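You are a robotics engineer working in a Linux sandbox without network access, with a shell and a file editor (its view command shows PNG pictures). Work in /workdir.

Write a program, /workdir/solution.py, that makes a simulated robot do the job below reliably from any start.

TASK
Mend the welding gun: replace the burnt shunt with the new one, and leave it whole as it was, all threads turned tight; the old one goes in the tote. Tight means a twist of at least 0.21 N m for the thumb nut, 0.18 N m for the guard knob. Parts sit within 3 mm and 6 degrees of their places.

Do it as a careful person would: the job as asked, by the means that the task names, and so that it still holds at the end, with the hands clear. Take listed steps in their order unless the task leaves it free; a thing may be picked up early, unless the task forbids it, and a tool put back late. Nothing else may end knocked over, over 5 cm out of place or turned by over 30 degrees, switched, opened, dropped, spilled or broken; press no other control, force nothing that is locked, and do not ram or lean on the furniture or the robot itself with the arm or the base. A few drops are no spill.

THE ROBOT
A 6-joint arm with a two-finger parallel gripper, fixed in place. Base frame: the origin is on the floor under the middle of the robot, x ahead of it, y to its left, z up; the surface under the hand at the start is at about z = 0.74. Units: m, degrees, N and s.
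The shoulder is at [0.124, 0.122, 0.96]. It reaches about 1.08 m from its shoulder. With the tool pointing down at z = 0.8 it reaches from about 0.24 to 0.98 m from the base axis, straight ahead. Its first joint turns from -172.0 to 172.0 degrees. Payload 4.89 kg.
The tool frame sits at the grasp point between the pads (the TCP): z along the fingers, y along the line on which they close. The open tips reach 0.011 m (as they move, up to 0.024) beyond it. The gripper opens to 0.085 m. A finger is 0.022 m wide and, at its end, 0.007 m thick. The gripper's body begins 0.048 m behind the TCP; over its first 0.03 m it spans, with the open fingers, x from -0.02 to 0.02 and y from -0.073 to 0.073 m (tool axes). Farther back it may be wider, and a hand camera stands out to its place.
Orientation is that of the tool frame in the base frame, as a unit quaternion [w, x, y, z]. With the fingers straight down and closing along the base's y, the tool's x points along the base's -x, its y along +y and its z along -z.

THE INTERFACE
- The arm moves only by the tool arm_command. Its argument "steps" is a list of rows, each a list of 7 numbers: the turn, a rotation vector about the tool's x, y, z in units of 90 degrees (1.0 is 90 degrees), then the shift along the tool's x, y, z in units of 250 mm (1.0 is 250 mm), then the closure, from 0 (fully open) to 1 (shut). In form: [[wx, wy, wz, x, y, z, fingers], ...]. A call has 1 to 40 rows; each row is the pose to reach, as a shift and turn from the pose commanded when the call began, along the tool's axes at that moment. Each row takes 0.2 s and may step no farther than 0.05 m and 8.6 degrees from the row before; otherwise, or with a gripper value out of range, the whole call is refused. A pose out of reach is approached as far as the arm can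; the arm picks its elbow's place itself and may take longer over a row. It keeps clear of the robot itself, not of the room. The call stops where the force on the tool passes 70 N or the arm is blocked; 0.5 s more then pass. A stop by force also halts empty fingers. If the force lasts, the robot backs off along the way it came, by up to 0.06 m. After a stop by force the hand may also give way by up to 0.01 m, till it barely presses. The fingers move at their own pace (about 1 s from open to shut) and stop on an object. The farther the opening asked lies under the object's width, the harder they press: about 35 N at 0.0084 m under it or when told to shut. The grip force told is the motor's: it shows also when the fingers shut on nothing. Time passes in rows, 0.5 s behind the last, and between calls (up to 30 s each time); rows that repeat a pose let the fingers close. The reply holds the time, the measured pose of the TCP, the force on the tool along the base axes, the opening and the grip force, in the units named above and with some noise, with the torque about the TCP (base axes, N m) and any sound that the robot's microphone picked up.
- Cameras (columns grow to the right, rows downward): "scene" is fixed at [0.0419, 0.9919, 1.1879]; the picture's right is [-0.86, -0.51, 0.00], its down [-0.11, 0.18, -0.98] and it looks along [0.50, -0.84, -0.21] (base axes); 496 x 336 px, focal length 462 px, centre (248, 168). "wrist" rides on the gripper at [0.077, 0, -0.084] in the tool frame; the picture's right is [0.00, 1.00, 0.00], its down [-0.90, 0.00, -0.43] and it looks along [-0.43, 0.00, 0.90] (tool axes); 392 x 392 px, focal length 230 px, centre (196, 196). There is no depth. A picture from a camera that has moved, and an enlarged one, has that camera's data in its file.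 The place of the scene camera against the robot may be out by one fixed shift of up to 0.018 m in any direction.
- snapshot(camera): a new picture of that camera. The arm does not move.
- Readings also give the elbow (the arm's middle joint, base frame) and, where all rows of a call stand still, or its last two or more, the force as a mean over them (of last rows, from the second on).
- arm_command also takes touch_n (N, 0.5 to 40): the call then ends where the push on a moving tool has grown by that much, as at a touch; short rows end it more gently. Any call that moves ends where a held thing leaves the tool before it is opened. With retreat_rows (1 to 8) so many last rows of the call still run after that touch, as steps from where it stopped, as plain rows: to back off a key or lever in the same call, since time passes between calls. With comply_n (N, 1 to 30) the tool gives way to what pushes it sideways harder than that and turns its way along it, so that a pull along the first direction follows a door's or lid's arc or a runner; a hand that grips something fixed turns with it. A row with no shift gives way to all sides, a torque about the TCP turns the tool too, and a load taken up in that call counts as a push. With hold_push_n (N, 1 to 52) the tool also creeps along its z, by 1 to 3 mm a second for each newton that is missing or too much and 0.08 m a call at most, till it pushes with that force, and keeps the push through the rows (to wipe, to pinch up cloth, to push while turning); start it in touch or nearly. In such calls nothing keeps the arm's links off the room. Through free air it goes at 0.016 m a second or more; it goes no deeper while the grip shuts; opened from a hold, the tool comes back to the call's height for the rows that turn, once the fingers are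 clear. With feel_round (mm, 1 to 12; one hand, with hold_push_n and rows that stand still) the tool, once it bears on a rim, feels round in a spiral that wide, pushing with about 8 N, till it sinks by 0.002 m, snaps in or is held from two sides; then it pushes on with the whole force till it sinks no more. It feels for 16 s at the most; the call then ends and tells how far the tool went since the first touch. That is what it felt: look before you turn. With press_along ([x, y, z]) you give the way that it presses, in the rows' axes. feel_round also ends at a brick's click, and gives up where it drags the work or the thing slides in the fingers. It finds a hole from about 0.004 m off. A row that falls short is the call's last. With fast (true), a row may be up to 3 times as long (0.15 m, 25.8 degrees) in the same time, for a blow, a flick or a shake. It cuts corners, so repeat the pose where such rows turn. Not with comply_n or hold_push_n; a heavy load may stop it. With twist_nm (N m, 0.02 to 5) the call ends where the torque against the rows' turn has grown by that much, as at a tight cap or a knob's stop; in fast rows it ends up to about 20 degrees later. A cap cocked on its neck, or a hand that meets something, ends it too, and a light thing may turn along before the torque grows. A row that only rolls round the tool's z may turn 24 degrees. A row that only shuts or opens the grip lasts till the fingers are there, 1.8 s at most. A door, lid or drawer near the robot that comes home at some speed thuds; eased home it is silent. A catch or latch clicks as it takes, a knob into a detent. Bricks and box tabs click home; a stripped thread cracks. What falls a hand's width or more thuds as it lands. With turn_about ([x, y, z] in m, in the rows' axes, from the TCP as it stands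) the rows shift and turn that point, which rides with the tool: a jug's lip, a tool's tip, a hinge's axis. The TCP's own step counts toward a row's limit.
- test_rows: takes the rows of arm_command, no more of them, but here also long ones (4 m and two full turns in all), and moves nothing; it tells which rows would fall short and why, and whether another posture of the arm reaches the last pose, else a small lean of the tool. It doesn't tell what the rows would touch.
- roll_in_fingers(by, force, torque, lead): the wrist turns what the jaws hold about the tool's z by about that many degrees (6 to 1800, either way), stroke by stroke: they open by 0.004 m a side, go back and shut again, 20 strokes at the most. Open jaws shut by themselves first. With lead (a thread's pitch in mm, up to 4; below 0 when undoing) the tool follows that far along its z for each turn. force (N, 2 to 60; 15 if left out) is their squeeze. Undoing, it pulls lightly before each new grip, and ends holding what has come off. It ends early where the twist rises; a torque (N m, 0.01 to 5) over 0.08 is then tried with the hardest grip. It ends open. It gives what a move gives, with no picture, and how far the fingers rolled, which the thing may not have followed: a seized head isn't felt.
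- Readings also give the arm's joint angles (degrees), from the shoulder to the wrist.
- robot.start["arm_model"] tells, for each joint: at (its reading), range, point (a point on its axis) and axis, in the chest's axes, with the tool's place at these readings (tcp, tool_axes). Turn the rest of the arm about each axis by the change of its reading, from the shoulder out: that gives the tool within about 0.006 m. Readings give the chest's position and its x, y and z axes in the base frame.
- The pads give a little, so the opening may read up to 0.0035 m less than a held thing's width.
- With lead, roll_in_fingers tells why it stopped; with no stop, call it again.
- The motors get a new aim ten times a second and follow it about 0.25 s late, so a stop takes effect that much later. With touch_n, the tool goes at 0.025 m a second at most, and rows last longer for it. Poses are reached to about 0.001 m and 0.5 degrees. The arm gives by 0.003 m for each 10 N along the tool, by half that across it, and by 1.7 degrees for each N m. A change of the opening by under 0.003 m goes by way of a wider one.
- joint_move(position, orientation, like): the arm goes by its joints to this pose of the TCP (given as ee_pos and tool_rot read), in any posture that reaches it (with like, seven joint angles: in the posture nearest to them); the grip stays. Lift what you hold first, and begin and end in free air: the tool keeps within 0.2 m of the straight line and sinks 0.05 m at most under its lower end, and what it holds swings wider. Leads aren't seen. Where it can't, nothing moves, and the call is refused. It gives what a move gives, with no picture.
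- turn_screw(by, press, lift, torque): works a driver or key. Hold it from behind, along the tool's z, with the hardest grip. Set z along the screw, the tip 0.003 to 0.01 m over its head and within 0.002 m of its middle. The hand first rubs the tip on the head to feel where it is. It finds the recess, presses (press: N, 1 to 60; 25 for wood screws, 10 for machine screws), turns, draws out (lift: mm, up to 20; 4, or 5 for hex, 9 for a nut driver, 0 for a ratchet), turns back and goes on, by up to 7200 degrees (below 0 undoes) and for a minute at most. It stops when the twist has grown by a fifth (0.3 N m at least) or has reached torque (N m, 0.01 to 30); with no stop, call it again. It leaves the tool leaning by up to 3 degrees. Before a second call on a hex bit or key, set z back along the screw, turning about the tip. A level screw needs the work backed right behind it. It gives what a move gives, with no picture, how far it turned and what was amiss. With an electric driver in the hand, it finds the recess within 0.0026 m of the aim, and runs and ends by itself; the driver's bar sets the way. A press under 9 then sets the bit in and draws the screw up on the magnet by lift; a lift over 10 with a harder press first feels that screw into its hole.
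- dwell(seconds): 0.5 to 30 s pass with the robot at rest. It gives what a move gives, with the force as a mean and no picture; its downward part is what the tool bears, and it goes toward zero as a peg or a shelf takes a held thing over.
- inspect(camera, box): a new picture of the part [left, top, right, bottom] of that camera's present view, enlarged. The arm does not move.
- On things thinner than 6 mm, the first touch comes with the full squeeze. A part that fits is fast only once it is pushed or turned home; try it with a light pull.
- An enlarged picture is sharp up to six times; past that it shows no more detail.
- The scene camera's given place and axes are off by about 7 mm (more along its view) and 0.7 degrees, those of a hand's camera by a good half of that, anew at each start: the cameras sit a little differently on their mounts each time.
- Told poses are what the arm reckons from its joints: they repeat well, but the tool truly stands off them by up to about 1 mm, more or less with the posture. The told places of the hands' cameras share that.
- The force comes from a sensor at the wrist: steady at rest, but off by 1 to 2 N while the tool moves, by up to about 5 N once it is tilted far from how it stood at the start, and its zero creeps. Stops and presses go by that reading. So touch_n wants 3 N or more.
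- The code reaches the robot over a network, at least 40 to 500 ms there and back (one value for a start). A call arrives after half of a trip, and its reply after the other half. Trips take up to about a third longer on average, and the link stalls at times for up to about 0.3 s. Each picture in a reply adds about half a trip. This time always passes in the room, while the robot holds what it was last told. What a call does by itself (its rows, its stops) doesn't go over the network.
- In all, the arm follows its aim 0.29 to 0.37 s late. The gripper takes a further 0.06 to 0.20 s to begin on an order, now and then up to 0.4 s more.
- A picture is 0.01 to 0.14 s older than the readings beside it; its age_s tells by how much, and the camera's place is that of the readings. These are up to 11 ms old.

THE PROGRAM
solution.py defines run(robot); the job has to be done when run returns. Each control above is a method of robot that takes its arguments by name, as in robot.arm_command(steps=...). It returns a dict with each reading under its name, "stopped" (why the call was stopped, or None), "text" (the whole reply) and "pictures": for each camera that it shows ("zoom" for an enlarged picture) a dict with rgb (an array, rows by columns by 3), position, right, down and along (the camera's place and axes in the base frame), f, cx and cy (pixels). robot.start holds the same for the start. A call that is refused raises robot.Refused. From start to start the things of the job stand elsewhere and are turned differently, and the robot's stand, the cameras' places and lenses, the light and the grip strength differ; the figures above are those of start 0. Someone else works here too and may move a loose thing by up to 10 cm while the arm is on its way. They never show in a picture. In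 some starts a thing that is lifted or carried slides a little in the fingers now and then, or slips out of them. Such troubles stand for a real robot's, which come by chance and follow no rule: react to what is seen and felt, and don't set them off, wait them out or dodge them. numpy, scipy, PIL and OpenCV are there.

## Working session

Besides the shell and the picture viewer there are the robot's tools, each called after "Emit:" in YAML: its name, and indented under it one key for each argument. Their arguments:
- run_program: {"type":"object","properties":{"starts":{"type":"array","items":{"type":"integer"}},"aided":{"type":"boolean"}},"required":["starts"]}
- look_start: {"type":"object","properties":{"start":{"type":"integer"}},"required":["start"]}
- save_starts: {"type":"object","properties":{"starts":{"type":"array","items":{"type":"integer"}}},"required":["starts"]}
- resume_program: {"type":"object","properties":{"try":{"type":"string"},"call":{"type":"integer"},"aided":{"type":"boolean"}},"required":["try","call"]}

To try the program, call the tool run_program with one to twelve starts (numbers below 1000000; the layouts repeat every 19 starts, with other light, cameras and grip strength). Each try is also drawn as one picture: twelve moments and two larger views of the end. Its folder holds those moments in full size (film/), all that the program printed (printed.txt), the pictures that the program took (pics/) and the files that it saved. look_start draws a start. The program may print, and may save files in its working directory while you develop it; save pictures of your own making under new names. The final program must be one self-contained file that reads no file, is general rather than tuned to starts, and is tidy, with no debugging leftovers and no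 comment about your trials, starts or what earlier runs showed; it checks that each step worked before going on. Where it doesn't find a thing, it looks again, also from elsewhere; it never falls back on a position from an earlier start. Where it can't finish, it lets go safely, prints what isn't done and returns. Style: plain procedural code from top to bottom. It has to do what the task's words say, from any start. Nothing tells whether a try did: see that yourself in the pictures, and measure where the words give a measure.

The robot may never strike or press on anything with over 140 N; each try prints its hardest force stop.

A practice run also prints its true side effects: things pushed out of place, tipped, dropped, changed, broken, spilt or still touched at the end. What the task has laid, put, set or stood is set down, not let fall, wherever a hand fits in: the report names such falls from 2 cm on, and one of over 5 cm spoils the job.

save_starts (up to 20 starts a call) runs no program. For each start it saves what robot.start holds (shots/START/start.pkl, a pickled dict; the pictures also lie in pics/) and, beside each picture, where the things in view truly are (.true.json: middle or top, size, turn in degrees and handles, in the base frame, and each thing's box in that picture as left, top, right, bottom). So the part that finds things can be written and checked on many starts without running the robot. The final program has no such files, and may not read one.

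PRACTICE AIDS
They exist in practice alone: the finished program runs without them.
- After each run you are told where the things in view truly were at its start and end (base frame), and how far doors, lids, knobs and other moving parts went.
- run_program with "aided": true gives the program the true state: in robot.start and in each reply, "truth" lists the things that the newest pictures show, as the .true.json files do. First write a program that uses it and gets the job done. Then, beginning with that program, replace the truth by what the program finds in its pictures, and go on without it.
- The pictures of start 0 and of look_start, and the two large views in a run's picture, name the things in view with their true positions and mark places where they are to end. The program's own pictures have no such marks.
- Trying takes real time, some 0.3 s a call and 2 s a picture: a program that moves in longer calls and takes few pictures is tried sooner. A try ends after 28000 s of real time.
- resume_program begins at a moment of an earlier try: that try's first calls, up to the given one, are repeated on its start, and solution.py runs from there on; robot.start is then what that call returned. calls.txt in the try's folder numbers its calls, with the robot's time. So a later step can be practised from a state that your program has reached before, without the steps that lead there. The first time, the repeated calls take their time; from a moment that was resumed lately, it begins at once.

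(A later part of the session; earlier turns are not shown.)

Emit:
run_program:
  starts: [129,132,133,134,135,136,137,138,139,140]
  aided: false

```text
start 129: the program ran to its end; ended at 1638 s after 707 calls; force stops 0; side effects: none; picture: runs/043_start129/film.png
truly, at the start (base frame, m): new shunt middle [0.599, 0.297, 0.761], turned 105.0 degrees; pressure washer middle [0.605, 0.605, 0.821], turned 135.0 degrees; pressure washer middle [0.513, 0.513, 0.821], turned 135.0 degrees; shunt guard middle [0.559, 0.559, 0.844], turned 135.0 degrees; guard knob middle [0.522, 0.595, 0.872], turned 135.0 degrees; burnt shunt middle [0.559, 0.559, 0.831], turned 135.0 degrees; leaflet middle [0.274, 0.338, 0.873], turned 134.0 degrees
truly, at the end (base frame, m): new shunt middle [0.559, 0.559, 0.831], turned -45.0 degrees; pressure washer middle [0.605, 0.605, 0.821], turned 117.0 degrees; pressure washer middle [0.513, 0.513, 0.821], turned 117.0 degrees; shunt guard middle [0.559, 0.559, 0.844], turned 135.0 degrees; guard knob middle [0.522, 0.595, 0.872], turned 95.0 degrees; burnt shunt middle [0.297, 0.748, 0.765], turned -133.0 degrees; tote middle [0.296, 0.749, 0.757], turned 137.0 degrees
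Done: find the gun, the tote and the new shunt.
Done: take off the knob.
Done: take off the guard.
Done: take off the front nut.
Done: take off the rear nut.
Done: take off the front washer.
Done: take off the rear washer.
Done: lay the burnt shunt in the tote.
Done: fit the new shunt.
Done: fit the rear washer.
Done: fit the front washer.
Done: fit the rear nut.
Done: fit the front nut.
Done: fit the guard.
Done: fit the knob.

start 132: the program ran to its end; ended at 2044 s after 852 calls; force stops 0; side effects: none; picture: runs/043_start132/film.png
truly, at the start (base frame, m): new shunt middle [0.694, 0.418, 0.761], turned 116.0 degrees; pressure washer middle [0.695, 0.05, 0.821], turned -90.0 degrees; shunt guard middle [0.76, 0.05, 0.844], turned -90.0 degrees; guard knob middle [0.76, -0.002, 0.872], turned -90.0 degrees; burnt shunt middle [0.76, 0.05, 0.831], turned -90.0 degrees; tote top [0.951, -0.19, 0.744], turned -105.0 degrees
truly, at the end (base frame, m): new shunt middle [0.76, 0.05, 0.831], turned 90.0 degrees; pressure washer middle [0.695, 0.049, 0.821], turned -108.0 degrees; shunt guard middle [0.76, 0.05, 0.844], turned -90.0 degrees; guard knob middle [0.76, -0.002, 0.872], turned -141.0 degrees; burnt shunt middle [0.952, -0.189, 0.765], turned -16.0 degrees; tote top [0.951, -0.19, 0.744], turned -105.0 degrees; leaflet middle [1.034, 0.194, 0.873], turned -92.0 degrees; tote middle [0.951, -0.19, 0.757], turned -105.0 degrees
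Done: find the gun, the tote and the new shunt.
Done: take off the knob.
Done: take off the guard.
Done: take off the front nut.
Done: take off the rear nut.
Trying again: the front washer slipped out of the fingers.
Done: take off the front washer.
Done: take off the rear washer.
Done: lay the burnt shunt in the tote.
Trying again: the new shunt slipped out of the fingers.
Trying again: the new shunt slipped out of the fingers.
Trying again: the new shunt slipped out of the fingers.
Done: fit the new shunt.
Done: fit the rear washer.
Done: fit the front washer.
Done: fit the rear nut.
Done: fit the front nut.
Done: fit the guard.
Done: fit the knob.

start 133: the program ran to its end; ended at 1796 s after 700 calls; force stops 0; side effects: none; picture: runs/043_start133/film.png
truly, at the start (base frame, m): new shunt middle [0.738, 0.238, 0.761], turned 24.0 degrees; shunt guard middle [0.61, 0.0, 0.844], turned -90.0 degrees; guard knob middle [0.61, -0.052, 0.872], turned -90.0 degrees; tote top [0.665, -0.395, 0.744], turned -85.0 degrees; tote middle [0.665, -0.395, 0.757], turned -85.0 degrees
truly, at the end (base frame, m): shunt guard middle [0.61, 0.0, 0.844], turned -90.0 degrees; guard knob middle [0.61, -0.052, 0.872], turned -106.0 degrees; burnt shunt middle [0.664, -0.397, 0.765], turned 5.0 degrees; tote top [0.665, -0.395, 0.744], turned -85.0 degrees
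Done: find the gun, the tote and the new shunt.
Done: take off the knob.
Done: take off the guard.
Done: take off the front nut.
Done: take off the rear nut.
Done: take off the front washer.
Done: take off the rear washer.
Done: lay the burnt shunt in the tote.
Done: fit the new shunt.
Done: fit the rear washer.
Done: fit the front washer.
Done: fit the rear nut.
Done: fit the front nut.
Done: fit the guard.
Done: fit the knob.

start 134: the program ran to its end; ended at 2064 s after 902 calls; force stops 0; side effects: none; picture: runs/043_start134/film.png
truly, at the start (base frame, m): new shunt middle [0.158, 0.688, 0.761], turned -37.0 degrees; shunt guard middle [0.431, 0.502, 0.844], turned -45.0 degrees; guard knob middle [0.468, 0.465, 0.872], turned -45.0 degrees; burnt shunt middle [0.431, 0.502, 0.831], turned -45.0 degrees; tote top [0.741, 0.276, 0.744], turned -13.0 degrees
truly, at the end (base frame, m): shunt guard middle [0.431, 0.501, 0.844], turned -45.0 degrees; guard knob middle [0.468, 0.465, 0.872], turned -92.0 degrees; burnt shunt middle [0.742, 0.274, 0.765], turned 76.0 degrees
Done: find the gun, the tote and the new shunt.
Done: take off the knob.
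Done: take off the guard.
Done: take off the front nut.
Done: take off the rear nut.
Done: take off the front washer.
Done: take off the rear washer.
Done: lay the burnt shunt in the tote.
Done: fit the new shunt.
Done: fit the rear washer.
Done: fit the front washer.
Done: fit the rear nut.
Trying again: the front nut slipped out of the fingers.
Trying again: the front nut slipped out of the fingers.
Done: fit the front nut.
Done: fit the guard.
Done: fit the knob.

start 135: the program ran to its end; ended at 1511 s after 708 calls; force stops 0; side effects: none; picture: runs/043_start135/film.png
truly, at the start (base frame, m): new shunt middle [0.273, 0.724, 0.761], turned 18.0 degrees; shunt guard middle [0.467, 0.467, 0.844], turned -45.0 degrees; guard knob middle [0.503, 0.43, 0.872], turned -45.0 degrees; tote top [0.82, 0.239, 0.744], turned -59.0 degrees
truly, at the end (base frame, m): shunt guard middle [0.467, 0.467, 0.844], turned -45.0 degrees; guard knob middle [0.503, 0.43, 0.872], turned -56.0 degrees; burnt shunt middle [0.818, 0.237, 0.765], turned 31.0 degrees; leaflet middle [0.627, 0.736, 0.873], turned -54.0 degrees
Done: find the gun, the tote and the new shunt.
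Done: take off the knob.
Done: take off the guard.
Done: take off the front nut.
Done: take off the rear nut.
Done: take off the front washer.
Done: take off the rear washer.
Done: lay the burnt shunt in the tote.
Done: fit the new shunt.
Done: fit the rear washer.
Done: fit the front washer.
Done: fit the rear nut.
Done: fit the front nut.
Done: fit the guard.
Done: fit the knob.

start 136: the program ran to its end; ended at 1967 s after 864 calls; force stops 0; side effects: none; picture: runs/043_start136/film.png
truly, at the start (base frame, m): new shunt middle [0.684, 0.112, 0.761], turned -92.0 degrees; shunt guard middle [0.66, -0.15, 0.844], turned -90.0 degrees; guard knob middle [0.66, -0.202, 0.872], turned -90.0 degrees; burnt shunt middle [0.66, -0.15, 0.831], turned -90.0 degrees; tote top [0.788, -0.469, 0.744], turned -119.0 degrees
truly, at the end (base frame, m): new shunt middle [0.661, -0.15, 0.831], turned 90.0 degrees; shunt guard middle [0.659, -0.15, 0.844], turned -90.0 degrees; guard knob middle [0.66, -0.202, 0.872], turned -109.0 degrees; burnt shunt middle [0.789, -0.46, 0.765], turned -28.0 degrees; tote top [0.788, -0.469, 0.744], turned -119.0 degrees; leaflet middle [0.972, -0.083, 0.873], turned -97.0 degrees
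Done: find the gun, the tote and the new shunt.
Done: take off the knob.
Done: take off the guard.
Trying again: the front nut slipped out of the fingers.
Done: take off the front nut.
Done: take off the rear nut.
Done: take off the front washer.
Done: take off the rear washer.
Done: lay the burnt shunt in the tote.
Done: fit the new shunt.
Done: fit the rear washer.
Done: fit the front washer.
Done: fit the rear nut.
Done: fit the front nut.
Done: fit the guard.
Done: fit the knob.

start 137: the program ran to its end; ended at 1562 s after 693 calls; force stops 0; side effects: none; picture: runs/043_start137/film.png
truly, at the start (base frame, m): new shunt middle [0.522, 0.317, 0.761], turned 86.0 degrees; shunt guard middle [0.61, 0.1, 0.844], turned -90.0 degrees; guard knob middle [0.61, 0.048, 0.872], turned -90.0 degrees; burnt shunt middle [0.61, 0.1, 0.831], turned -90.0 degrees; tote top [0.679, -0.279, 0.744], turned -98.0 degrees
truly, at the end (base frame, m): new shunt middle [0.61, 0.101, 0.831], turned -90.0 degrees; shunt guard middle [0.61, 0.1, 0.844], turned -90.0 degrees; guard knob middle [0.61, 0.048, 0.872], turned -141.0 degrees; burnt shunt middle [0.676, -0.277, 0.765], turned -8.0 degrees; tote top [0.679, -0.279, 0.744], turned -98.0 degrees; leaflet middle [0.936, 0.156, 0.873], turned -90.0 degrees
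Done: find the gun, the tote and the new shunt.
Done: take off the knob.
Done: take off the guard.
Done: take off the front nut.
Done: take off the rear nut.
Done: take off the front washer.
Done: take off the rear washer.
Done: lay the burnt shunt in the tote.
Done: fit the new shunt.
Done: fit the rear washer.
Done: fit the front washer.
Done: fit the rear nut.
Done: fit the front nut.
Done: fit the guard.
Done: fit the knob.

start 138: the program ran to its end; ended at 1626 s after 690 calls; force stops 0; side effects: none; picture: runs/043_start138/film.png
truly, at the start (base frame, m): new shunt middle [0.175, 0.524, 0.761], turned -166.0 degrees; pressure washer middle [0.315, 0.527, 0.821], turned -45.0 degrees; pressure washer middle [0.407, 0.619, 0.821], turned -45.0 degrees; shunt guard middle [0.361, 0.573, 0.844], turned -45.0 degrees; guard knob middle [0.397, 0.536, 0.872], turned -45.0 degrees; burnt shunt middle [0.361, 0.573, 0.831], turned -45.0 degrees; tote top [0.675, 0.415, 0.744], turned -18.0 degrees
truly, at the end (base frame, m): new shunt middle [0.361, 0.573, 0.831], turned -45.0 degrees; pressure washer middle [0.314, 0.527, 0.821], turned -63.0 degrees; shunt guard middle [0.36, 0.572, 0.844], turned -45.0 degrees; guard knob middle [0.397, 0.536, 0.872], turned -100.0 degrees; burnt shunt middle [0.675, 0.412, 0.765], turned -108.0 degrees; tote top [0.675, 0.415, 0.744], turned -18.0 degrees; leaflet middle [0.65, 0.771, 0.873], turned -47.0 degrees
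Done: find the gun, the tote and the new shunt.
Done: take off the knob.
Done: take off the guard.
Done: take off the front nut.
Done: take off the rear nut.
Done: take off the front washer.
Done: take off the rear washer.
Done: lay the burnt shunt in the tote.
Done: fit the new shunt.
Done: fit the rear washer.
Done: fit the front washer.
Done: fit the rear nut.
Done: fit the front nut.
Done: fit the guard.
Done: fit the knob.

start 139: the program ran to its end; ended at 1983 s after 902 calls; force stops 0; side effects: none; picture: runs/043_start139/film.png
truly, at the start (base frame, m): new shunt middle [0.645, 0.184, 0.761], turned -89.0 degrees; shunt guard middle [0.61, -0.05, 0.844], turned -90.0 degrees; guard knob middle [0.61, -0.102, 0.872], turned -90.0 degrees; tote top [0.808, -0.295, 0.744], turned -119.0 degrees; leaflet middle [0.868, 0.06, 0.873], turned -96.0 degrees
truly, at the end (base frame, m): shunt guard middle [0.61, -0.051, 0.844], turned -90.0 degrees; guard knob middle [0.61, -0.102, 0.872], turned -101.0 degrees; burnt shunt middle [0.805, -0.295, 0.765], turned -29.0 degrees; tote top [0.808, -0.295, 0.744], turned -119.0 degrees; leaflet middle [0.868, 0.06, 0.873], turned -96.0 degrees
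Done: find the gun, the tote and the new shunt.
Done: take off the knob.
Done: take off the guard.
Trying again: the front nut slipped out of the fingers.
Done: take off the front nut.
Done: take off the rear nut.
Done: take off the front washer.
Done: take off the rear washer.
Trying again: the burnt shunt slipped out of the fingers.
Done: lay the burnt shunt in the tote.
Done: fit the new shunt.
Done: fit the rear washer.
Done: fit the front washer.
Done: fit the rear nut.
Trying again: the front nut slipped out of the fingers.
Done: fit the front nut.
Done: fit the guard.
Done: fit the knob.

start 140: the program ran to its end; ended at 1714 s after 723 calls; force stops 0; side effects: none; picture: runs/043_start140/film.png
truly, at the start (base frame, m): new shunt middle [0.302, 0.771, 0.761], turned 26.0 degrees; shunt guard middle [0.537, 0.537, 0.844], turned -45.0 degrees; guard knob middle [0.574, 0.501, 0.872], turned -45.0 degrees; burnt shunt middle [0.537, 0.537, 0.831], turned -45.0 degrees; tote top [0.93, 0.418, 0.744], turned -31.0 degrees
truly, at the end (base frame, m): new shunt middle [0.538, 0.538, 0.831], turned -45.0 degrees; shunt guard middle [0.538, 0.537, 0.844], turned -45.0 degrees; guard knob middle [0.574, 0.501, 0.872], turned -101.0 degrees; burnt shunt middle [0.932, 0.437, 0.765], turned 61.0 degrees; tote top [0.93, 0.418, 0.744], turned -31.0 degrees; leaflet middle [0.763, 0.779, 0.873], turned -54.0 degrees
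Done: find the gun, the tote and the new shunt.
Done: take off the knob.
Done: take off the guard.
Done: take off the front nut.
Done: take off the rear nut.
Done: take off the front washer.
Done: take off the rear washer.
Done: lay the burnt shunt in the tote.
Done: fit the new shunt.
Done: fit the rear washer.
Done: fit the front washer.
Done: fit the rear nut.
Done: fit the front nut.
Done: fit the guard.
Done: fit the knob.
```

```bash
cd /workdir/dev; cat verify.py; ls ../runs/043_start134 ../runs/043_start134/film; head -5 ../runs/043_start134/calls.txt; python verify.py 043
```

```text
import sys,glob,cv2,numpy as np
from off import mont
T=[]
for run in sorted(glob.glob(f'/workdir/runs/{sys.argv[1]}_*')):
    calls=[l.split()[3] for l in open(run+'/calls.txt')]
    pics=[p for p in sorted(glob.glob(run+'/pics/*.png'),key=lambda p:int(p.split('/')[-1].split('_')[0])) if not p.split('/')[-1].startswith('000_')]
    shots=[i for i,c in enumerate(calls) if c in('snapshot','inspect')]
    assert len(shots)==len(pics),(run,len(shots),len(pics))
    rolls=[i for i,c in enumerate(calls) if c=='roll_in_fingers']
    after=sorted({min(k for k,s in enumerate(shots) if s>r) for r in rolls})
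    print(run,len(rolls),after)
    ks=after[:2]+[after[1]+3]+after[2:3]
    for k in ks:
        im=cv2.imread(pics[k])[:,:,::-1]
        if k==after[1]+3: im=im[40:300,66:326]
        im=cv2.resize(im,(190,190),interpolation=cv2.INTER_AREA).copy(); cv2.putText(im,run.split('start')[1],(3,14),0,0.5,(0,255,0)); T.append(im)
mont(T,8)
../runs/043_start134:
calls.txt
film
film.png
pics
printed.txt
solution.py

../runs/043_start134/film:
00_0s.png
01_45s.png
02_107s.png
03_176s.png
04_284s.png
05_457s.png
06_739s.png
07_911s.png
08_1143s.png
09_1412s.png
10_1751s.png
11_2064s.png
1 0.1 s snapshot
2 3.1 s arm_command
3 3.2 s snapshot
4 7.3 s arm_command
5 8.7 s arm_command
/workdir/runs/043_start129 6 [76, 84, 99]
/workdir/runs/043_start132 6 [116, 124, 139]
/workdir/runs/043_start133 6 [75, 83, 98]
/workdir/runs/043_start134 7 [75, 129, 144]
/workdir/runs/043_start135 6 [75, 83, 98]
/workdir/runs/043_start136 6 [110, 118, 133]
/workdir/runs/043_start137 6 [77, 85, 100]
/workdir/runs/043_start138 6 [75, 83, 98]
/workdir/runs/043_start139 6 [106, 128, 143]
/workdir/runs/043_start140 6 [82, 90, 105]
```

View /tmp/m.png

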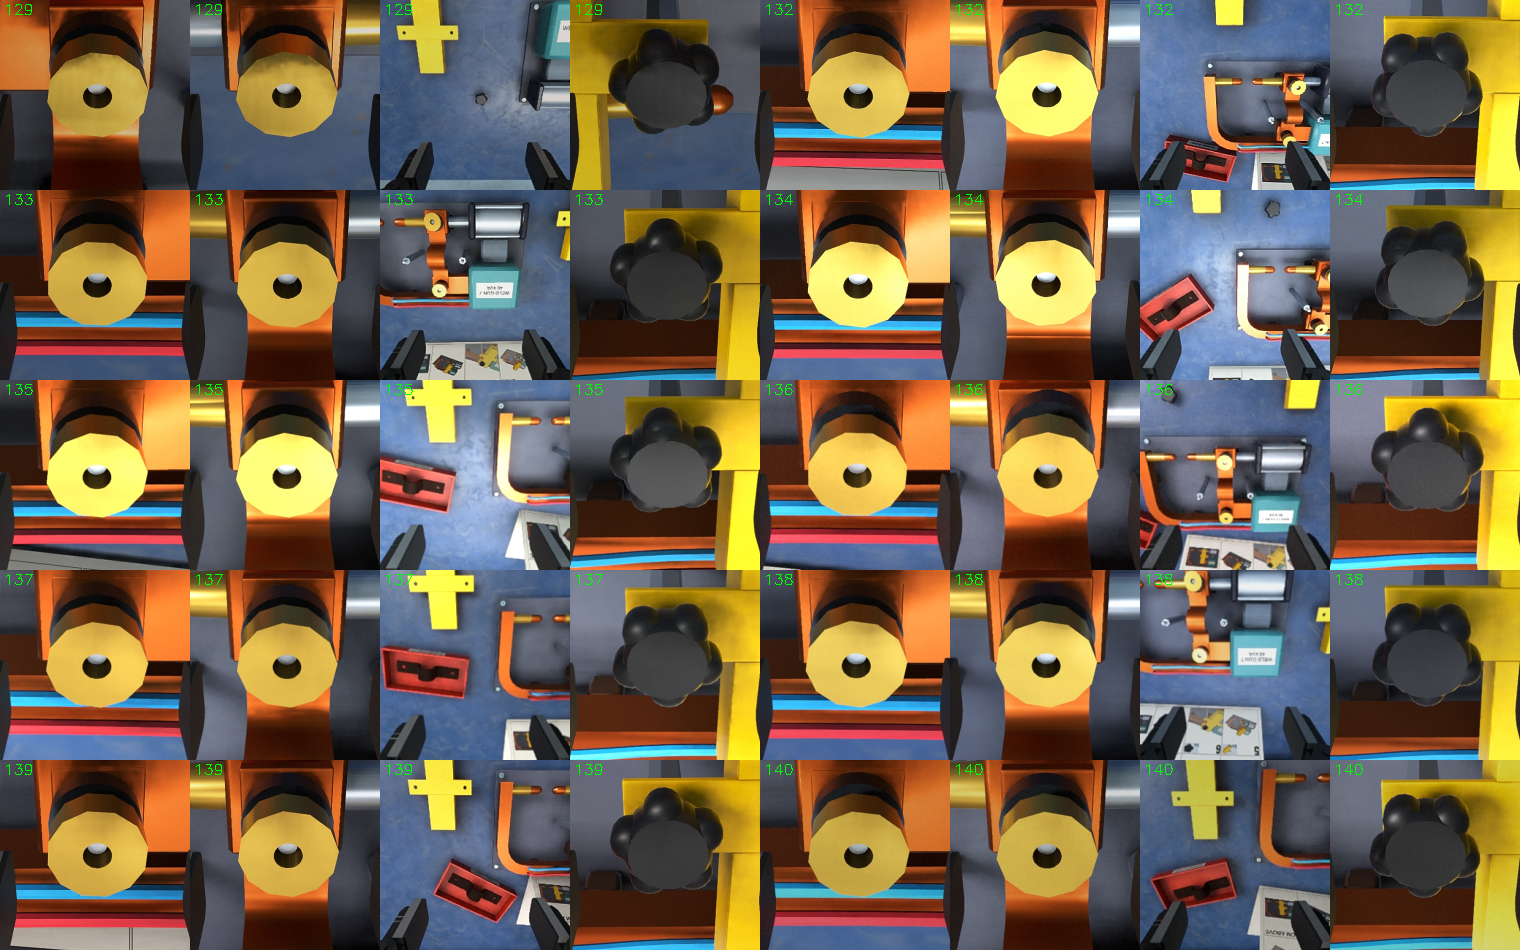

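View /workdir/runs/043_start134/film.png

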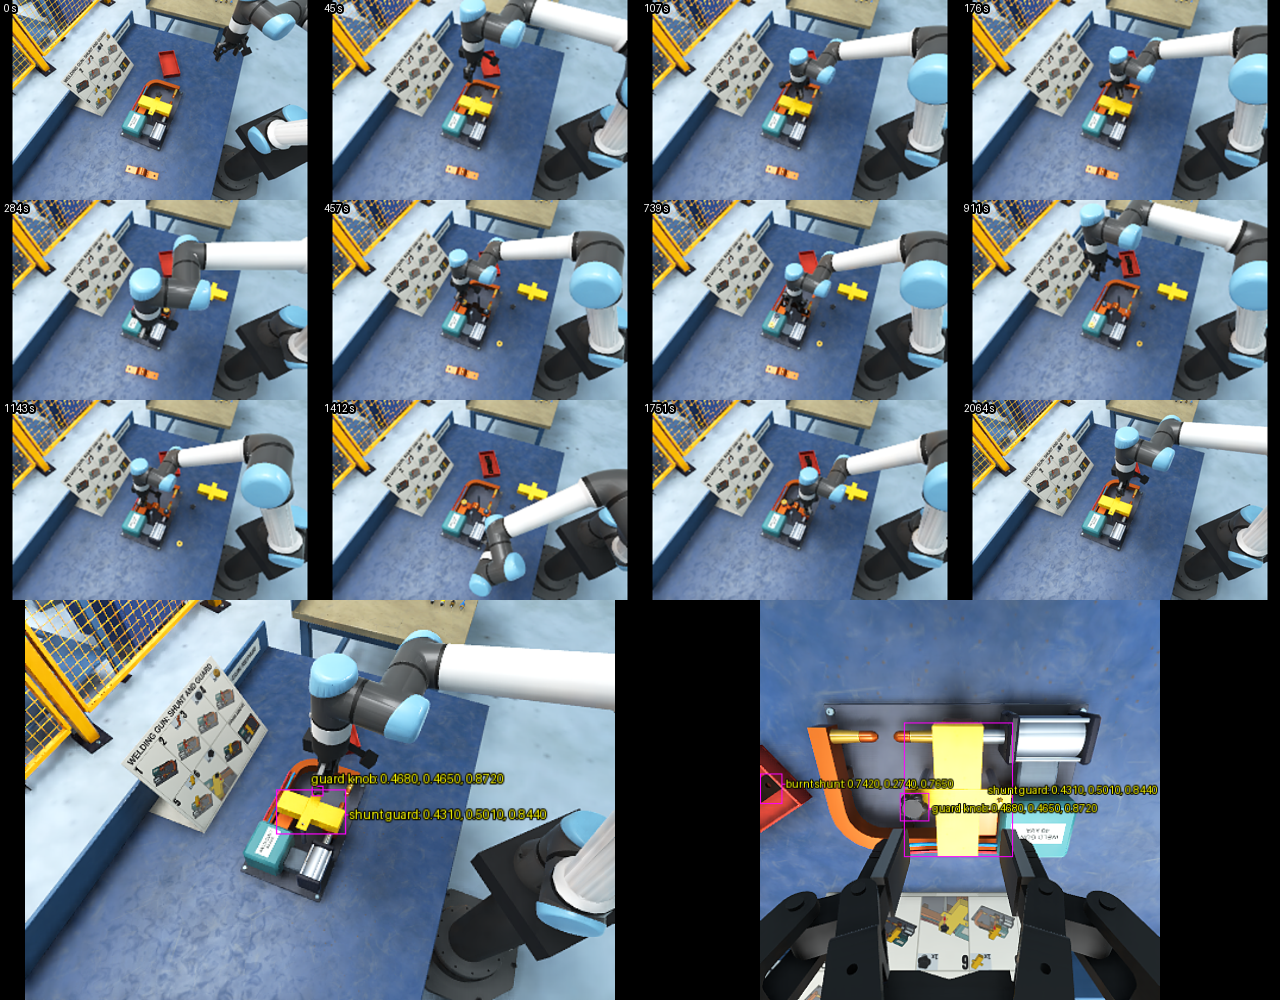

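```bash
cd /workdir/runs; cat 043_start132/printed.txt; ls 043_start132/pics | head -5; cat 043_start132/pics/$(ls 043_start132/pics | grep json | sed -n 30p); for s in 132 134 136 139; do echo; echo == $s; awk '{printf "%s:%s:%s ", $1,$2,substr($4,1,4)} END{print ""}' 043_start$s/calls.txt | tr ' ' '\n' | grep -n "insp\|roll" | cut -d: -f2- | tr '\n' ' '; done
```

```text
Done: find the gun, the tote and the new shunt.
Done: take off the knob.
Done: take off the guard.
Done: take off the front nut.
Done: take off the rear nut.
Trying again: the front washer slipped out of the fingers.
Done: take off the front washer.
Done: take off the rear washer.
Done: lay the burnt shunt in the tote.
Trying again: the new shunt slipped out of the fingers.
Trying again: the new shunt slipped out of the fingers.
Trying again: the new shunt slipped out of the fingers.
Done: fit the new shunt.
Done: fit the rear washer.
Done: fit the front washer.
Done: fit the rear nut.
Done: fit the front nut.
Done: fit the guard.
Done: fit the knob.
000_scene.json
000_scene.png
000_wrist.json
000_wrist.png
001_scene.json
{"position": [0.7487, 0.0498, 0.9602], "right": [-0.0024, 1.0, 0.0015], "down": [0.9034, 0.0015, 0.4288], "along": [0.4288, 0.0024, -0.9034], "f": 798.9, "cx": 197.7, "cy": 83.3, "age_s": 0.102}
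== 132
45:95.3:insp 137:324.4:insp 200:479.4:insp 260:627.0:insp 289:681.9:insp 292:686.1:insp 295:690.3:insp 312:729.8:insp 341:788.2:insp 561:1267.3:insp 568:1280.2:insp 569:1280.7:insp 576:1293.3:insp 593:1330.3:insp 600:1343.4:insp 601:1344.0:insp 608:1357.0:insp 628:1396.8:insp 634:1408.5:insp 673:1543.0:roll 676:1559.2:roll 680:1564.5:insp 697:1602.5:insp 704:1616.4:insp 705:1617.0:insp 742:1741.2:roll 745:1757.1:roll 749:1762.3:insp 801:1871.2:insp 808:1886.4:insp 809:1887.0:insp 842:2015.5:roll 845:2032.8:roll 849:2038.1:insp 
== 134
45:88.1:insp 138:309.5:insp 202:459.1:insp 263:600.5:insp 297:669.4:insp 398:884.4:insp 405:896.3:insp 406:896.8:insp 413:908.4:insp 430:942.7:insp 437:955.0:insp 438:955.4:insp 445:967.3:insp 466:1006.6:insp 473:1018.7:insp 474:1019.1:insp 512:1142.7:roll 516:1159.4:roll 520:1164.3:insp 536:1198.5:insp 560:1236.5:insp 563:1240.2:insp 566:1244.0:insp 613:1361.9:insp 616:1365.7:insp 619:1369.5:insp 665:1481.4:insp 668:1485.2:insp 671:1488.9:insp 687:1529.5:insp 714:1572.6:insp 717:1576.2:insp 720:1579.9:insp 737:1620.2:insp 747:1637.5:insp 748:1637.9:insp 786:1751.5:roll 790:1774.0:roll 794:1791.3:roll 798:1796.2:insp 850:1898.1:insp 857:1911.8:insp 858:1912.2:insp 891:2035.7:roll 895:2054.2:roll 899:2058.4:insp 
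== 136
45:88.5:insp 136:299.2:insp 194:426.2:insp 197:429.9:insp 200:433.6:insp 246:543.9:insp 249:547.5:insp 252:551.2:insp 298:662.3:insp 300:664.6:insp 302:666.9:insp 316:700.7:insp 351:767.2:insp 411:904.6:insp 445:972.1:insp 558:1204.7:insp 565:1216.0:insp 566:1216.4:insp 573:1228.0:insp 591:1263.1:insp 599:1276.5:insp 600:1276.9:insp 607:1288.5:insp 628:1326.7:insp 635:1338.4:insp 636:1338.8:insp 679:1473.1:roll 683:1489.5:roll 689:1499.1:insp 703:1528.8:insp 710:1541.2:insp 711:1541.6:insp 748:1659.0:roll 751:1673.8:roll 757:1683.3:insp 809:1783.5:insp 817:1798.2:insp 818:1798.7:insp 852:1937.8:roll 855:1953.6:roll 860:1960.3:insp 
== 139
45:83.9:insp 139:300.0:insp 198:429.7:insp 201:433.2:insp 204:436.6:insp 219:470.4:insp 248:522.2:insp 308:657.6:insp 342:723.2:insp 541:1135.0:insp 548:1146.5:insp 549:1146.8:insp 556:1158.0:insp 573:1190.8:insp 580:1202.6:insp 581:1202.8:insp 588:1214.1:insp 609:1251.1:insp 616:1262.5:insp 617:1262.8:insp 660:1392.0:roll 663:1407.8:roll 667:1411.8:insp 680:1440.3:insp 686:1451.0:insp 687:1451.3:insp 710:1506.6:insp 712:1508.7:insp 715:1512.1:insp 733:1547.0:insp 748:1576.8:insp 749:1577.1:insp 789:1698.0:roll 792:1713.4:roll 798:1722.4:insp 850:1819.4:insp 857:1832.5:insp 858:1832.8:insp 891:1954.1:roll 894:1970.5:roll 899:1977.5:insp 
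```

```bash
cd /workdir/runs; grep -c "slipped out" */log.txt | grep -v ":0"; echo; for f in $(grep -l "slipped out" */log.txt); do grep -B8 "slipped out" $f | grep "left the tool\|o0.0 \|slipped out" | grep -v "arm_4  " | cut -c1-150 | sed "s|^|$(dirname $f) |"; done | tail -60
```

```text
029_start15/log.txt:2
030_start0/log.txt:1
030_start15/log.txt:1
030_start5/log.txt:1
031_start8/log.txt:1
035_start11/log.txt:2
035_start13/log.txt:1
035_start3/log.txt:4
035_start6/log.txt:1
036_start19/log.txt:4
036_start20/log.txt:1
036_start21/log.txt:1
036_start24/log.txt:1
036_start26/log.txt:1
036_start30/log.txt:1
037_start35/log.txt:4
038_start37/log.txt:2
038_start38/log.txt:1
038_start39/log.txt:4
038_start41/log.txt:1
038_start45/log.txt:1
040_start57/log.txt:2
040_start58/log.txt:1
040_start74/log.txt:2
040_start91/log.txt:3
041_start101/log.txt:1
041_start105/log.txt:1
041_start111/log.txt:2
041_start114/log.txt:1
041_start116/log.txt:4
042_start116/log.txt:1

036_start21 Trying again: the guard slipped out of the fingers.
036_start24    #979 t1606 arm_25 {'touch_n': 8} p[0.3542, 0.2274, 0.8928] h135.3 tl0.5 j7 61.0 F[-1.1, -0.6, -0.1] Tz0.01 o0.0 stopped in row 9: the held thing le
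036_start24 Trying again: the new shunt slipped out of the fingers.
036_start26    #862 t1520 arm_6  p[0.4827, 0.2412, 0.9281] h153.2 tl0.3 j7 40.4 F[-1.67, 0.47, 0.89] Tz0.0 o0.0 stopped in row 6: the held thing left the tool; th
036_start26 Trying again: the new shunt slipped out of the fingers.
036_start30 Trying again: the guard slipped out of the fingers.
037_start35 Trying again: the burnt shunt slipped out of the fingers.
037_start35    #839 t1666 arm_22  p[0.3212, 0.4137, 1.0253] h-138.8 tl0.5 j7 0.8 F[1.3, -0.2, -0.9] Tz0.01 o0.0 heard: thud | stopped in row 18: the held thing le
037_start35 Trying again: the new shunt slipped out of the fingers.
037_start35    #1409 t2842 arm_10  p[0.3536, 0.4525, 0.9213] h164.7 tl0.3 j7 58.0 F[0.16, 0.35, -0.91] Tz-0.01 o0.0 heard: thud | stopped in row 10: the held thin
037_start35 Trying again: the knob slipped out of the fingers.
037_start35    #1840 t3761 arm_40 {'touch_n': 12} p[0.3493, 0.4503, 0.8314] h-147.0 tl8.9 j7 5.7 F[-0.2, -0.2, -0.4] Tz-0.03 o0.0 stopped in row 18: the held thin
037_start35 Trying again: the knob slipped out of the fingers.
038_start37    #336 t725 arm_19 {'touch_n': 15} p[0.7596, 0.0486, 0.8773] h89.5 tl0.2 j7 83.5 F[-0.2, -0.4, 0.4] Tz-0.01 o0.0 stopped in row 18: the held thing le
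038_start37 Trying again: the burnt shunt slipped out of the fingers.
038_start37    #734 t1540 arm_9  p[0.468, -0.0089, 0.918] h120.0 tl16.1 j7 45.6 F[0.79, -0.23, 0.88] Tz-0.03 o0.0 heard: thud | stopped in row 9: the held thing l
038_start37 Trying again: the front nut slipped out of the fingers.
038_start38    #1029 t2186 arm_11  p[0.6133, 0.1172, 0.9188] h-180.0 tl2.1 j7 -2.6 F[0.7, 0.0, 0.1] Tz0.02 o0.0085 stopped in row 8: the held thing left the tool;
038_start38 Trying again: the guard slipped out of the fingers.
038_start39    #842 t1844 arm_22  p[0.2802, 0.6042, 0.9271] h-121.6 tl0.4 j7 -0.5 F[0.4, -0.3, -0.9] Tz0.02 o0.0 heard: thud | stopped in row 13: the held thing l
038_start39 Trying again: the new shunt slipped out of the fingers.
038_start39 Trying again: the new shunt slipped out of the fingers.
038_start39    #1186 t2587 arm_5  p[0.3, 0.4553, 0.8742] h-135.4 tl0.2 j7 2.5 F[0.05, 0.01, -1.23] Tz0.01 o0.0 heard: thud
038_start39 Trying again: the front nut slipped out of the fingers.
038_start39    #1278 t2793 arm_40 {'touch_n': 12} p[0.2218, 0.7093, 0.8068] h167.1 tl30.2 j7 67.2 F[1.3, 0.5, -1.5] Tz0.08 o0.0 stopped in row 12: the held thing 
038_start39 Trying again: the front nut slipped out of the fingers.
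038_start41    #560 t1284 arm_6  p[0.608, 0.1496, 0.9262] h-91.1 tl0.3 j7 -87.3 F[-1.43, -0.17, 0.23] Tz-0.01 o0.0 stopped in row 6: the held thing left the tool;
038_start41 Trying again: the new shunt slipped out of the fingers.
038_start45    #314 t741 arm_21 {'touch_n': 8} p[0.318, 0.488, 0.8423] h-134.8 tl0.5 j7 2.9 F[-0.6, 0.4, -0.2] Tz0.01 o0.0 heard: thud | stopped in row 9: the hel
038_start45 Trying again: the front nut slipped out of the fingers.
040_start57 Trying again: the front nut slipped out of the fingers.
040_start57 Trying again: the front nut slipped out of the fingers.
040_start58    #729 t1401 arm_5  p[0.3196, 0.3928, 0.8721] h-105.0 tl0.3 j7 -35.2 F[-1.22, -0.18, -0.26] Tz-0.03 o0.0237 stopped in row 5: the held thing left the
040_start58 Trying again: the front washer slipped out of the fingers.
040_start74    #842 t1768 arm_6  p[0.6376, 0.2502, 0.9164] h179.8 tl0.2 j7 11.4 F[-1.2, 0.14, -0.14] Tz0.01 o0.0 heard: thud | stopped in row 6: the held thing le
040_start74 Trying again: the rear nut slipped out of the fingers.
040_start74    #985 t2044 arm_40 {'touch_n': 12} p[0.6368, 0.3847, 0.8631] h-106.1 tl59.9 j7 -23.4 F[-2.4, -0.7, -1.0] Tz0.33 o0.0 heard: thud | stopped in row 27
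040_start74 Trying again: the rear nut slipped out of the fingers.
040_start91    #1131 t2225 arm_40 {'touch_n': 12} p[0.7233, 0.3531, 0.8121] h164.7 tl14.9 j7 29.7 F[-0.6, 0.7, 1.6] Tz0.02 o0.0 hardest press of base, trunk or ar
040_start91 Trying again: the rear nut slipped out of the fingers.
040_start91    #1181 t2313 arm_6  p[0.7362, 0.352, 0.915] h-120.1 tl0.1 j7 -42.5 F[-1.7, -0.29, 1.5] Tz0.02 o0.0 hardest press of base, trunk or arm so far: 78 N 
040_start91 Trying again: the rear nut slipped out of the fingers.
040_start91    #1371 t2705 arm_5  p[0.1947, 0.812, 0.9179] h-105.2 tl15.1 j7 -3.1 F[-1.99, -0.05, 2.91] Tz0.1 o0.0 heard: thud | hardest press of base, trunk or a
040_start91 Stopped: the rear nut slipped out of the fingers. Not done: fit the rear nut; fit the front nut; fit the guard; fit the knob.
041_start101    #689 t1383 arm_6  p[0.6451, 0.1838, 0.9282] h90.8 tl0.4 j7 94.1 F[-1.08, 0.0, 0.86] Tz0.01 o0.0 stopped in row 6: the held thing left the tool; the
041_start101 Trying again: the new shunt slipped out of the fingers.
041_start105    #553 t1222 arm_6  p[0.7156, -0.2846, 0.9274] h68.5 tl0.4 j7 77.3 F[-0.42, 0.94, 1.24] Tz0.02 o0.0 stopped in row 6: the held thing left the tool; t
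041_start105 Trying again: the new shunt slipped out of the fingers.
041_start111    #356 t749 arm_16 {'touch_n': 15} p[0.6177, 0.5477, 0.8572] h-120.0 tl0.3 j7 -25.4 F[-0.6, -0.2, -1.3] Tz0.01 o0.0238 stopped in row 11: the held th
041_start111 Trying again: the rear washer slipped out of the fingers.
041_start111    #760 t1481 arm_5  p[0.4569, 0.3851, 0.8721] h-105.0 tl0.1 j7 -44.9 F[-0.78, -0.96, -0.27] Tz-0.01 o0.0238 stopped in row 5: the held thing left the
041_start111 Trying again: the front washer slipped out of the fingers.
041_start114    #549 t1178 arm_18  p[0.6006, -0.0138, 0.9279] h96.6 tl0.1 j7 67.4 F[0.5, 0.5, 0.9] Tz0.0 o0.0 stopped in row 17: the held thing left the tool; the 
041_start114 Trying again: the new shunt slipped out of the fingers.
041_start116 Trying again: the burnt shunt slipped out of the fingers.
041_start116 Trying again: the burnt shunt slipped out of the fingers.
041_start116 Trying again: the burnt shunt slipped out of the fingers.
041_start116 Trying again: the burnt shunt slipped out of the fingers.
042_start116    #565 t1159 arm_19 {'touch_n': 15} p[0.4673, 0.4665, 0.8781] h135.0 tl0.3 j7 81.3 F[1.01, -0.61, -0.27] Tz0.02 o0.0 stopped in row 19: the held thin
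042_start116 Trying again: the burnt shunt slipped out of the fingers.
```

```bash
cd /workdir; cmp solution.py runs/043_start140/solution.py && cmp solution.py dev/main.py && echo "solution.py is the tested file"; grep -h "slipped" runs/043_*/printed.txt | sort | uniq -c; grep -L "Done: fit the knob" runs/043_*/printed.txt; grep -h "Stopped\|could not" runs/043_*/printed.txt; grep -n "^import\|^from" solution.py; ls
```

```text
solution.py is the tested file
      1 Trying again: the burnt shunt slipped out of the fingers.
      5 Trying again: the front nut slipped out of the fingers.
      1 Trying again: the front washer slipped out of the fingers.
      3 Trying again: the new shunt slipped out of the fingers.
6:from itertools import product
7:from types import SimpleNamespace as Record
9:import cv2
10:import numpy as np
11:from numpy.linalg import inv, norm
12:from scipy.ndimage import map_coordinates, maximum_filter1d
13:from scipy.optimize import differential_evolution, least_squares
14:from scipy.spatial.transform import Rotation
dev
pics
runs
shots
solution.py
start0
```

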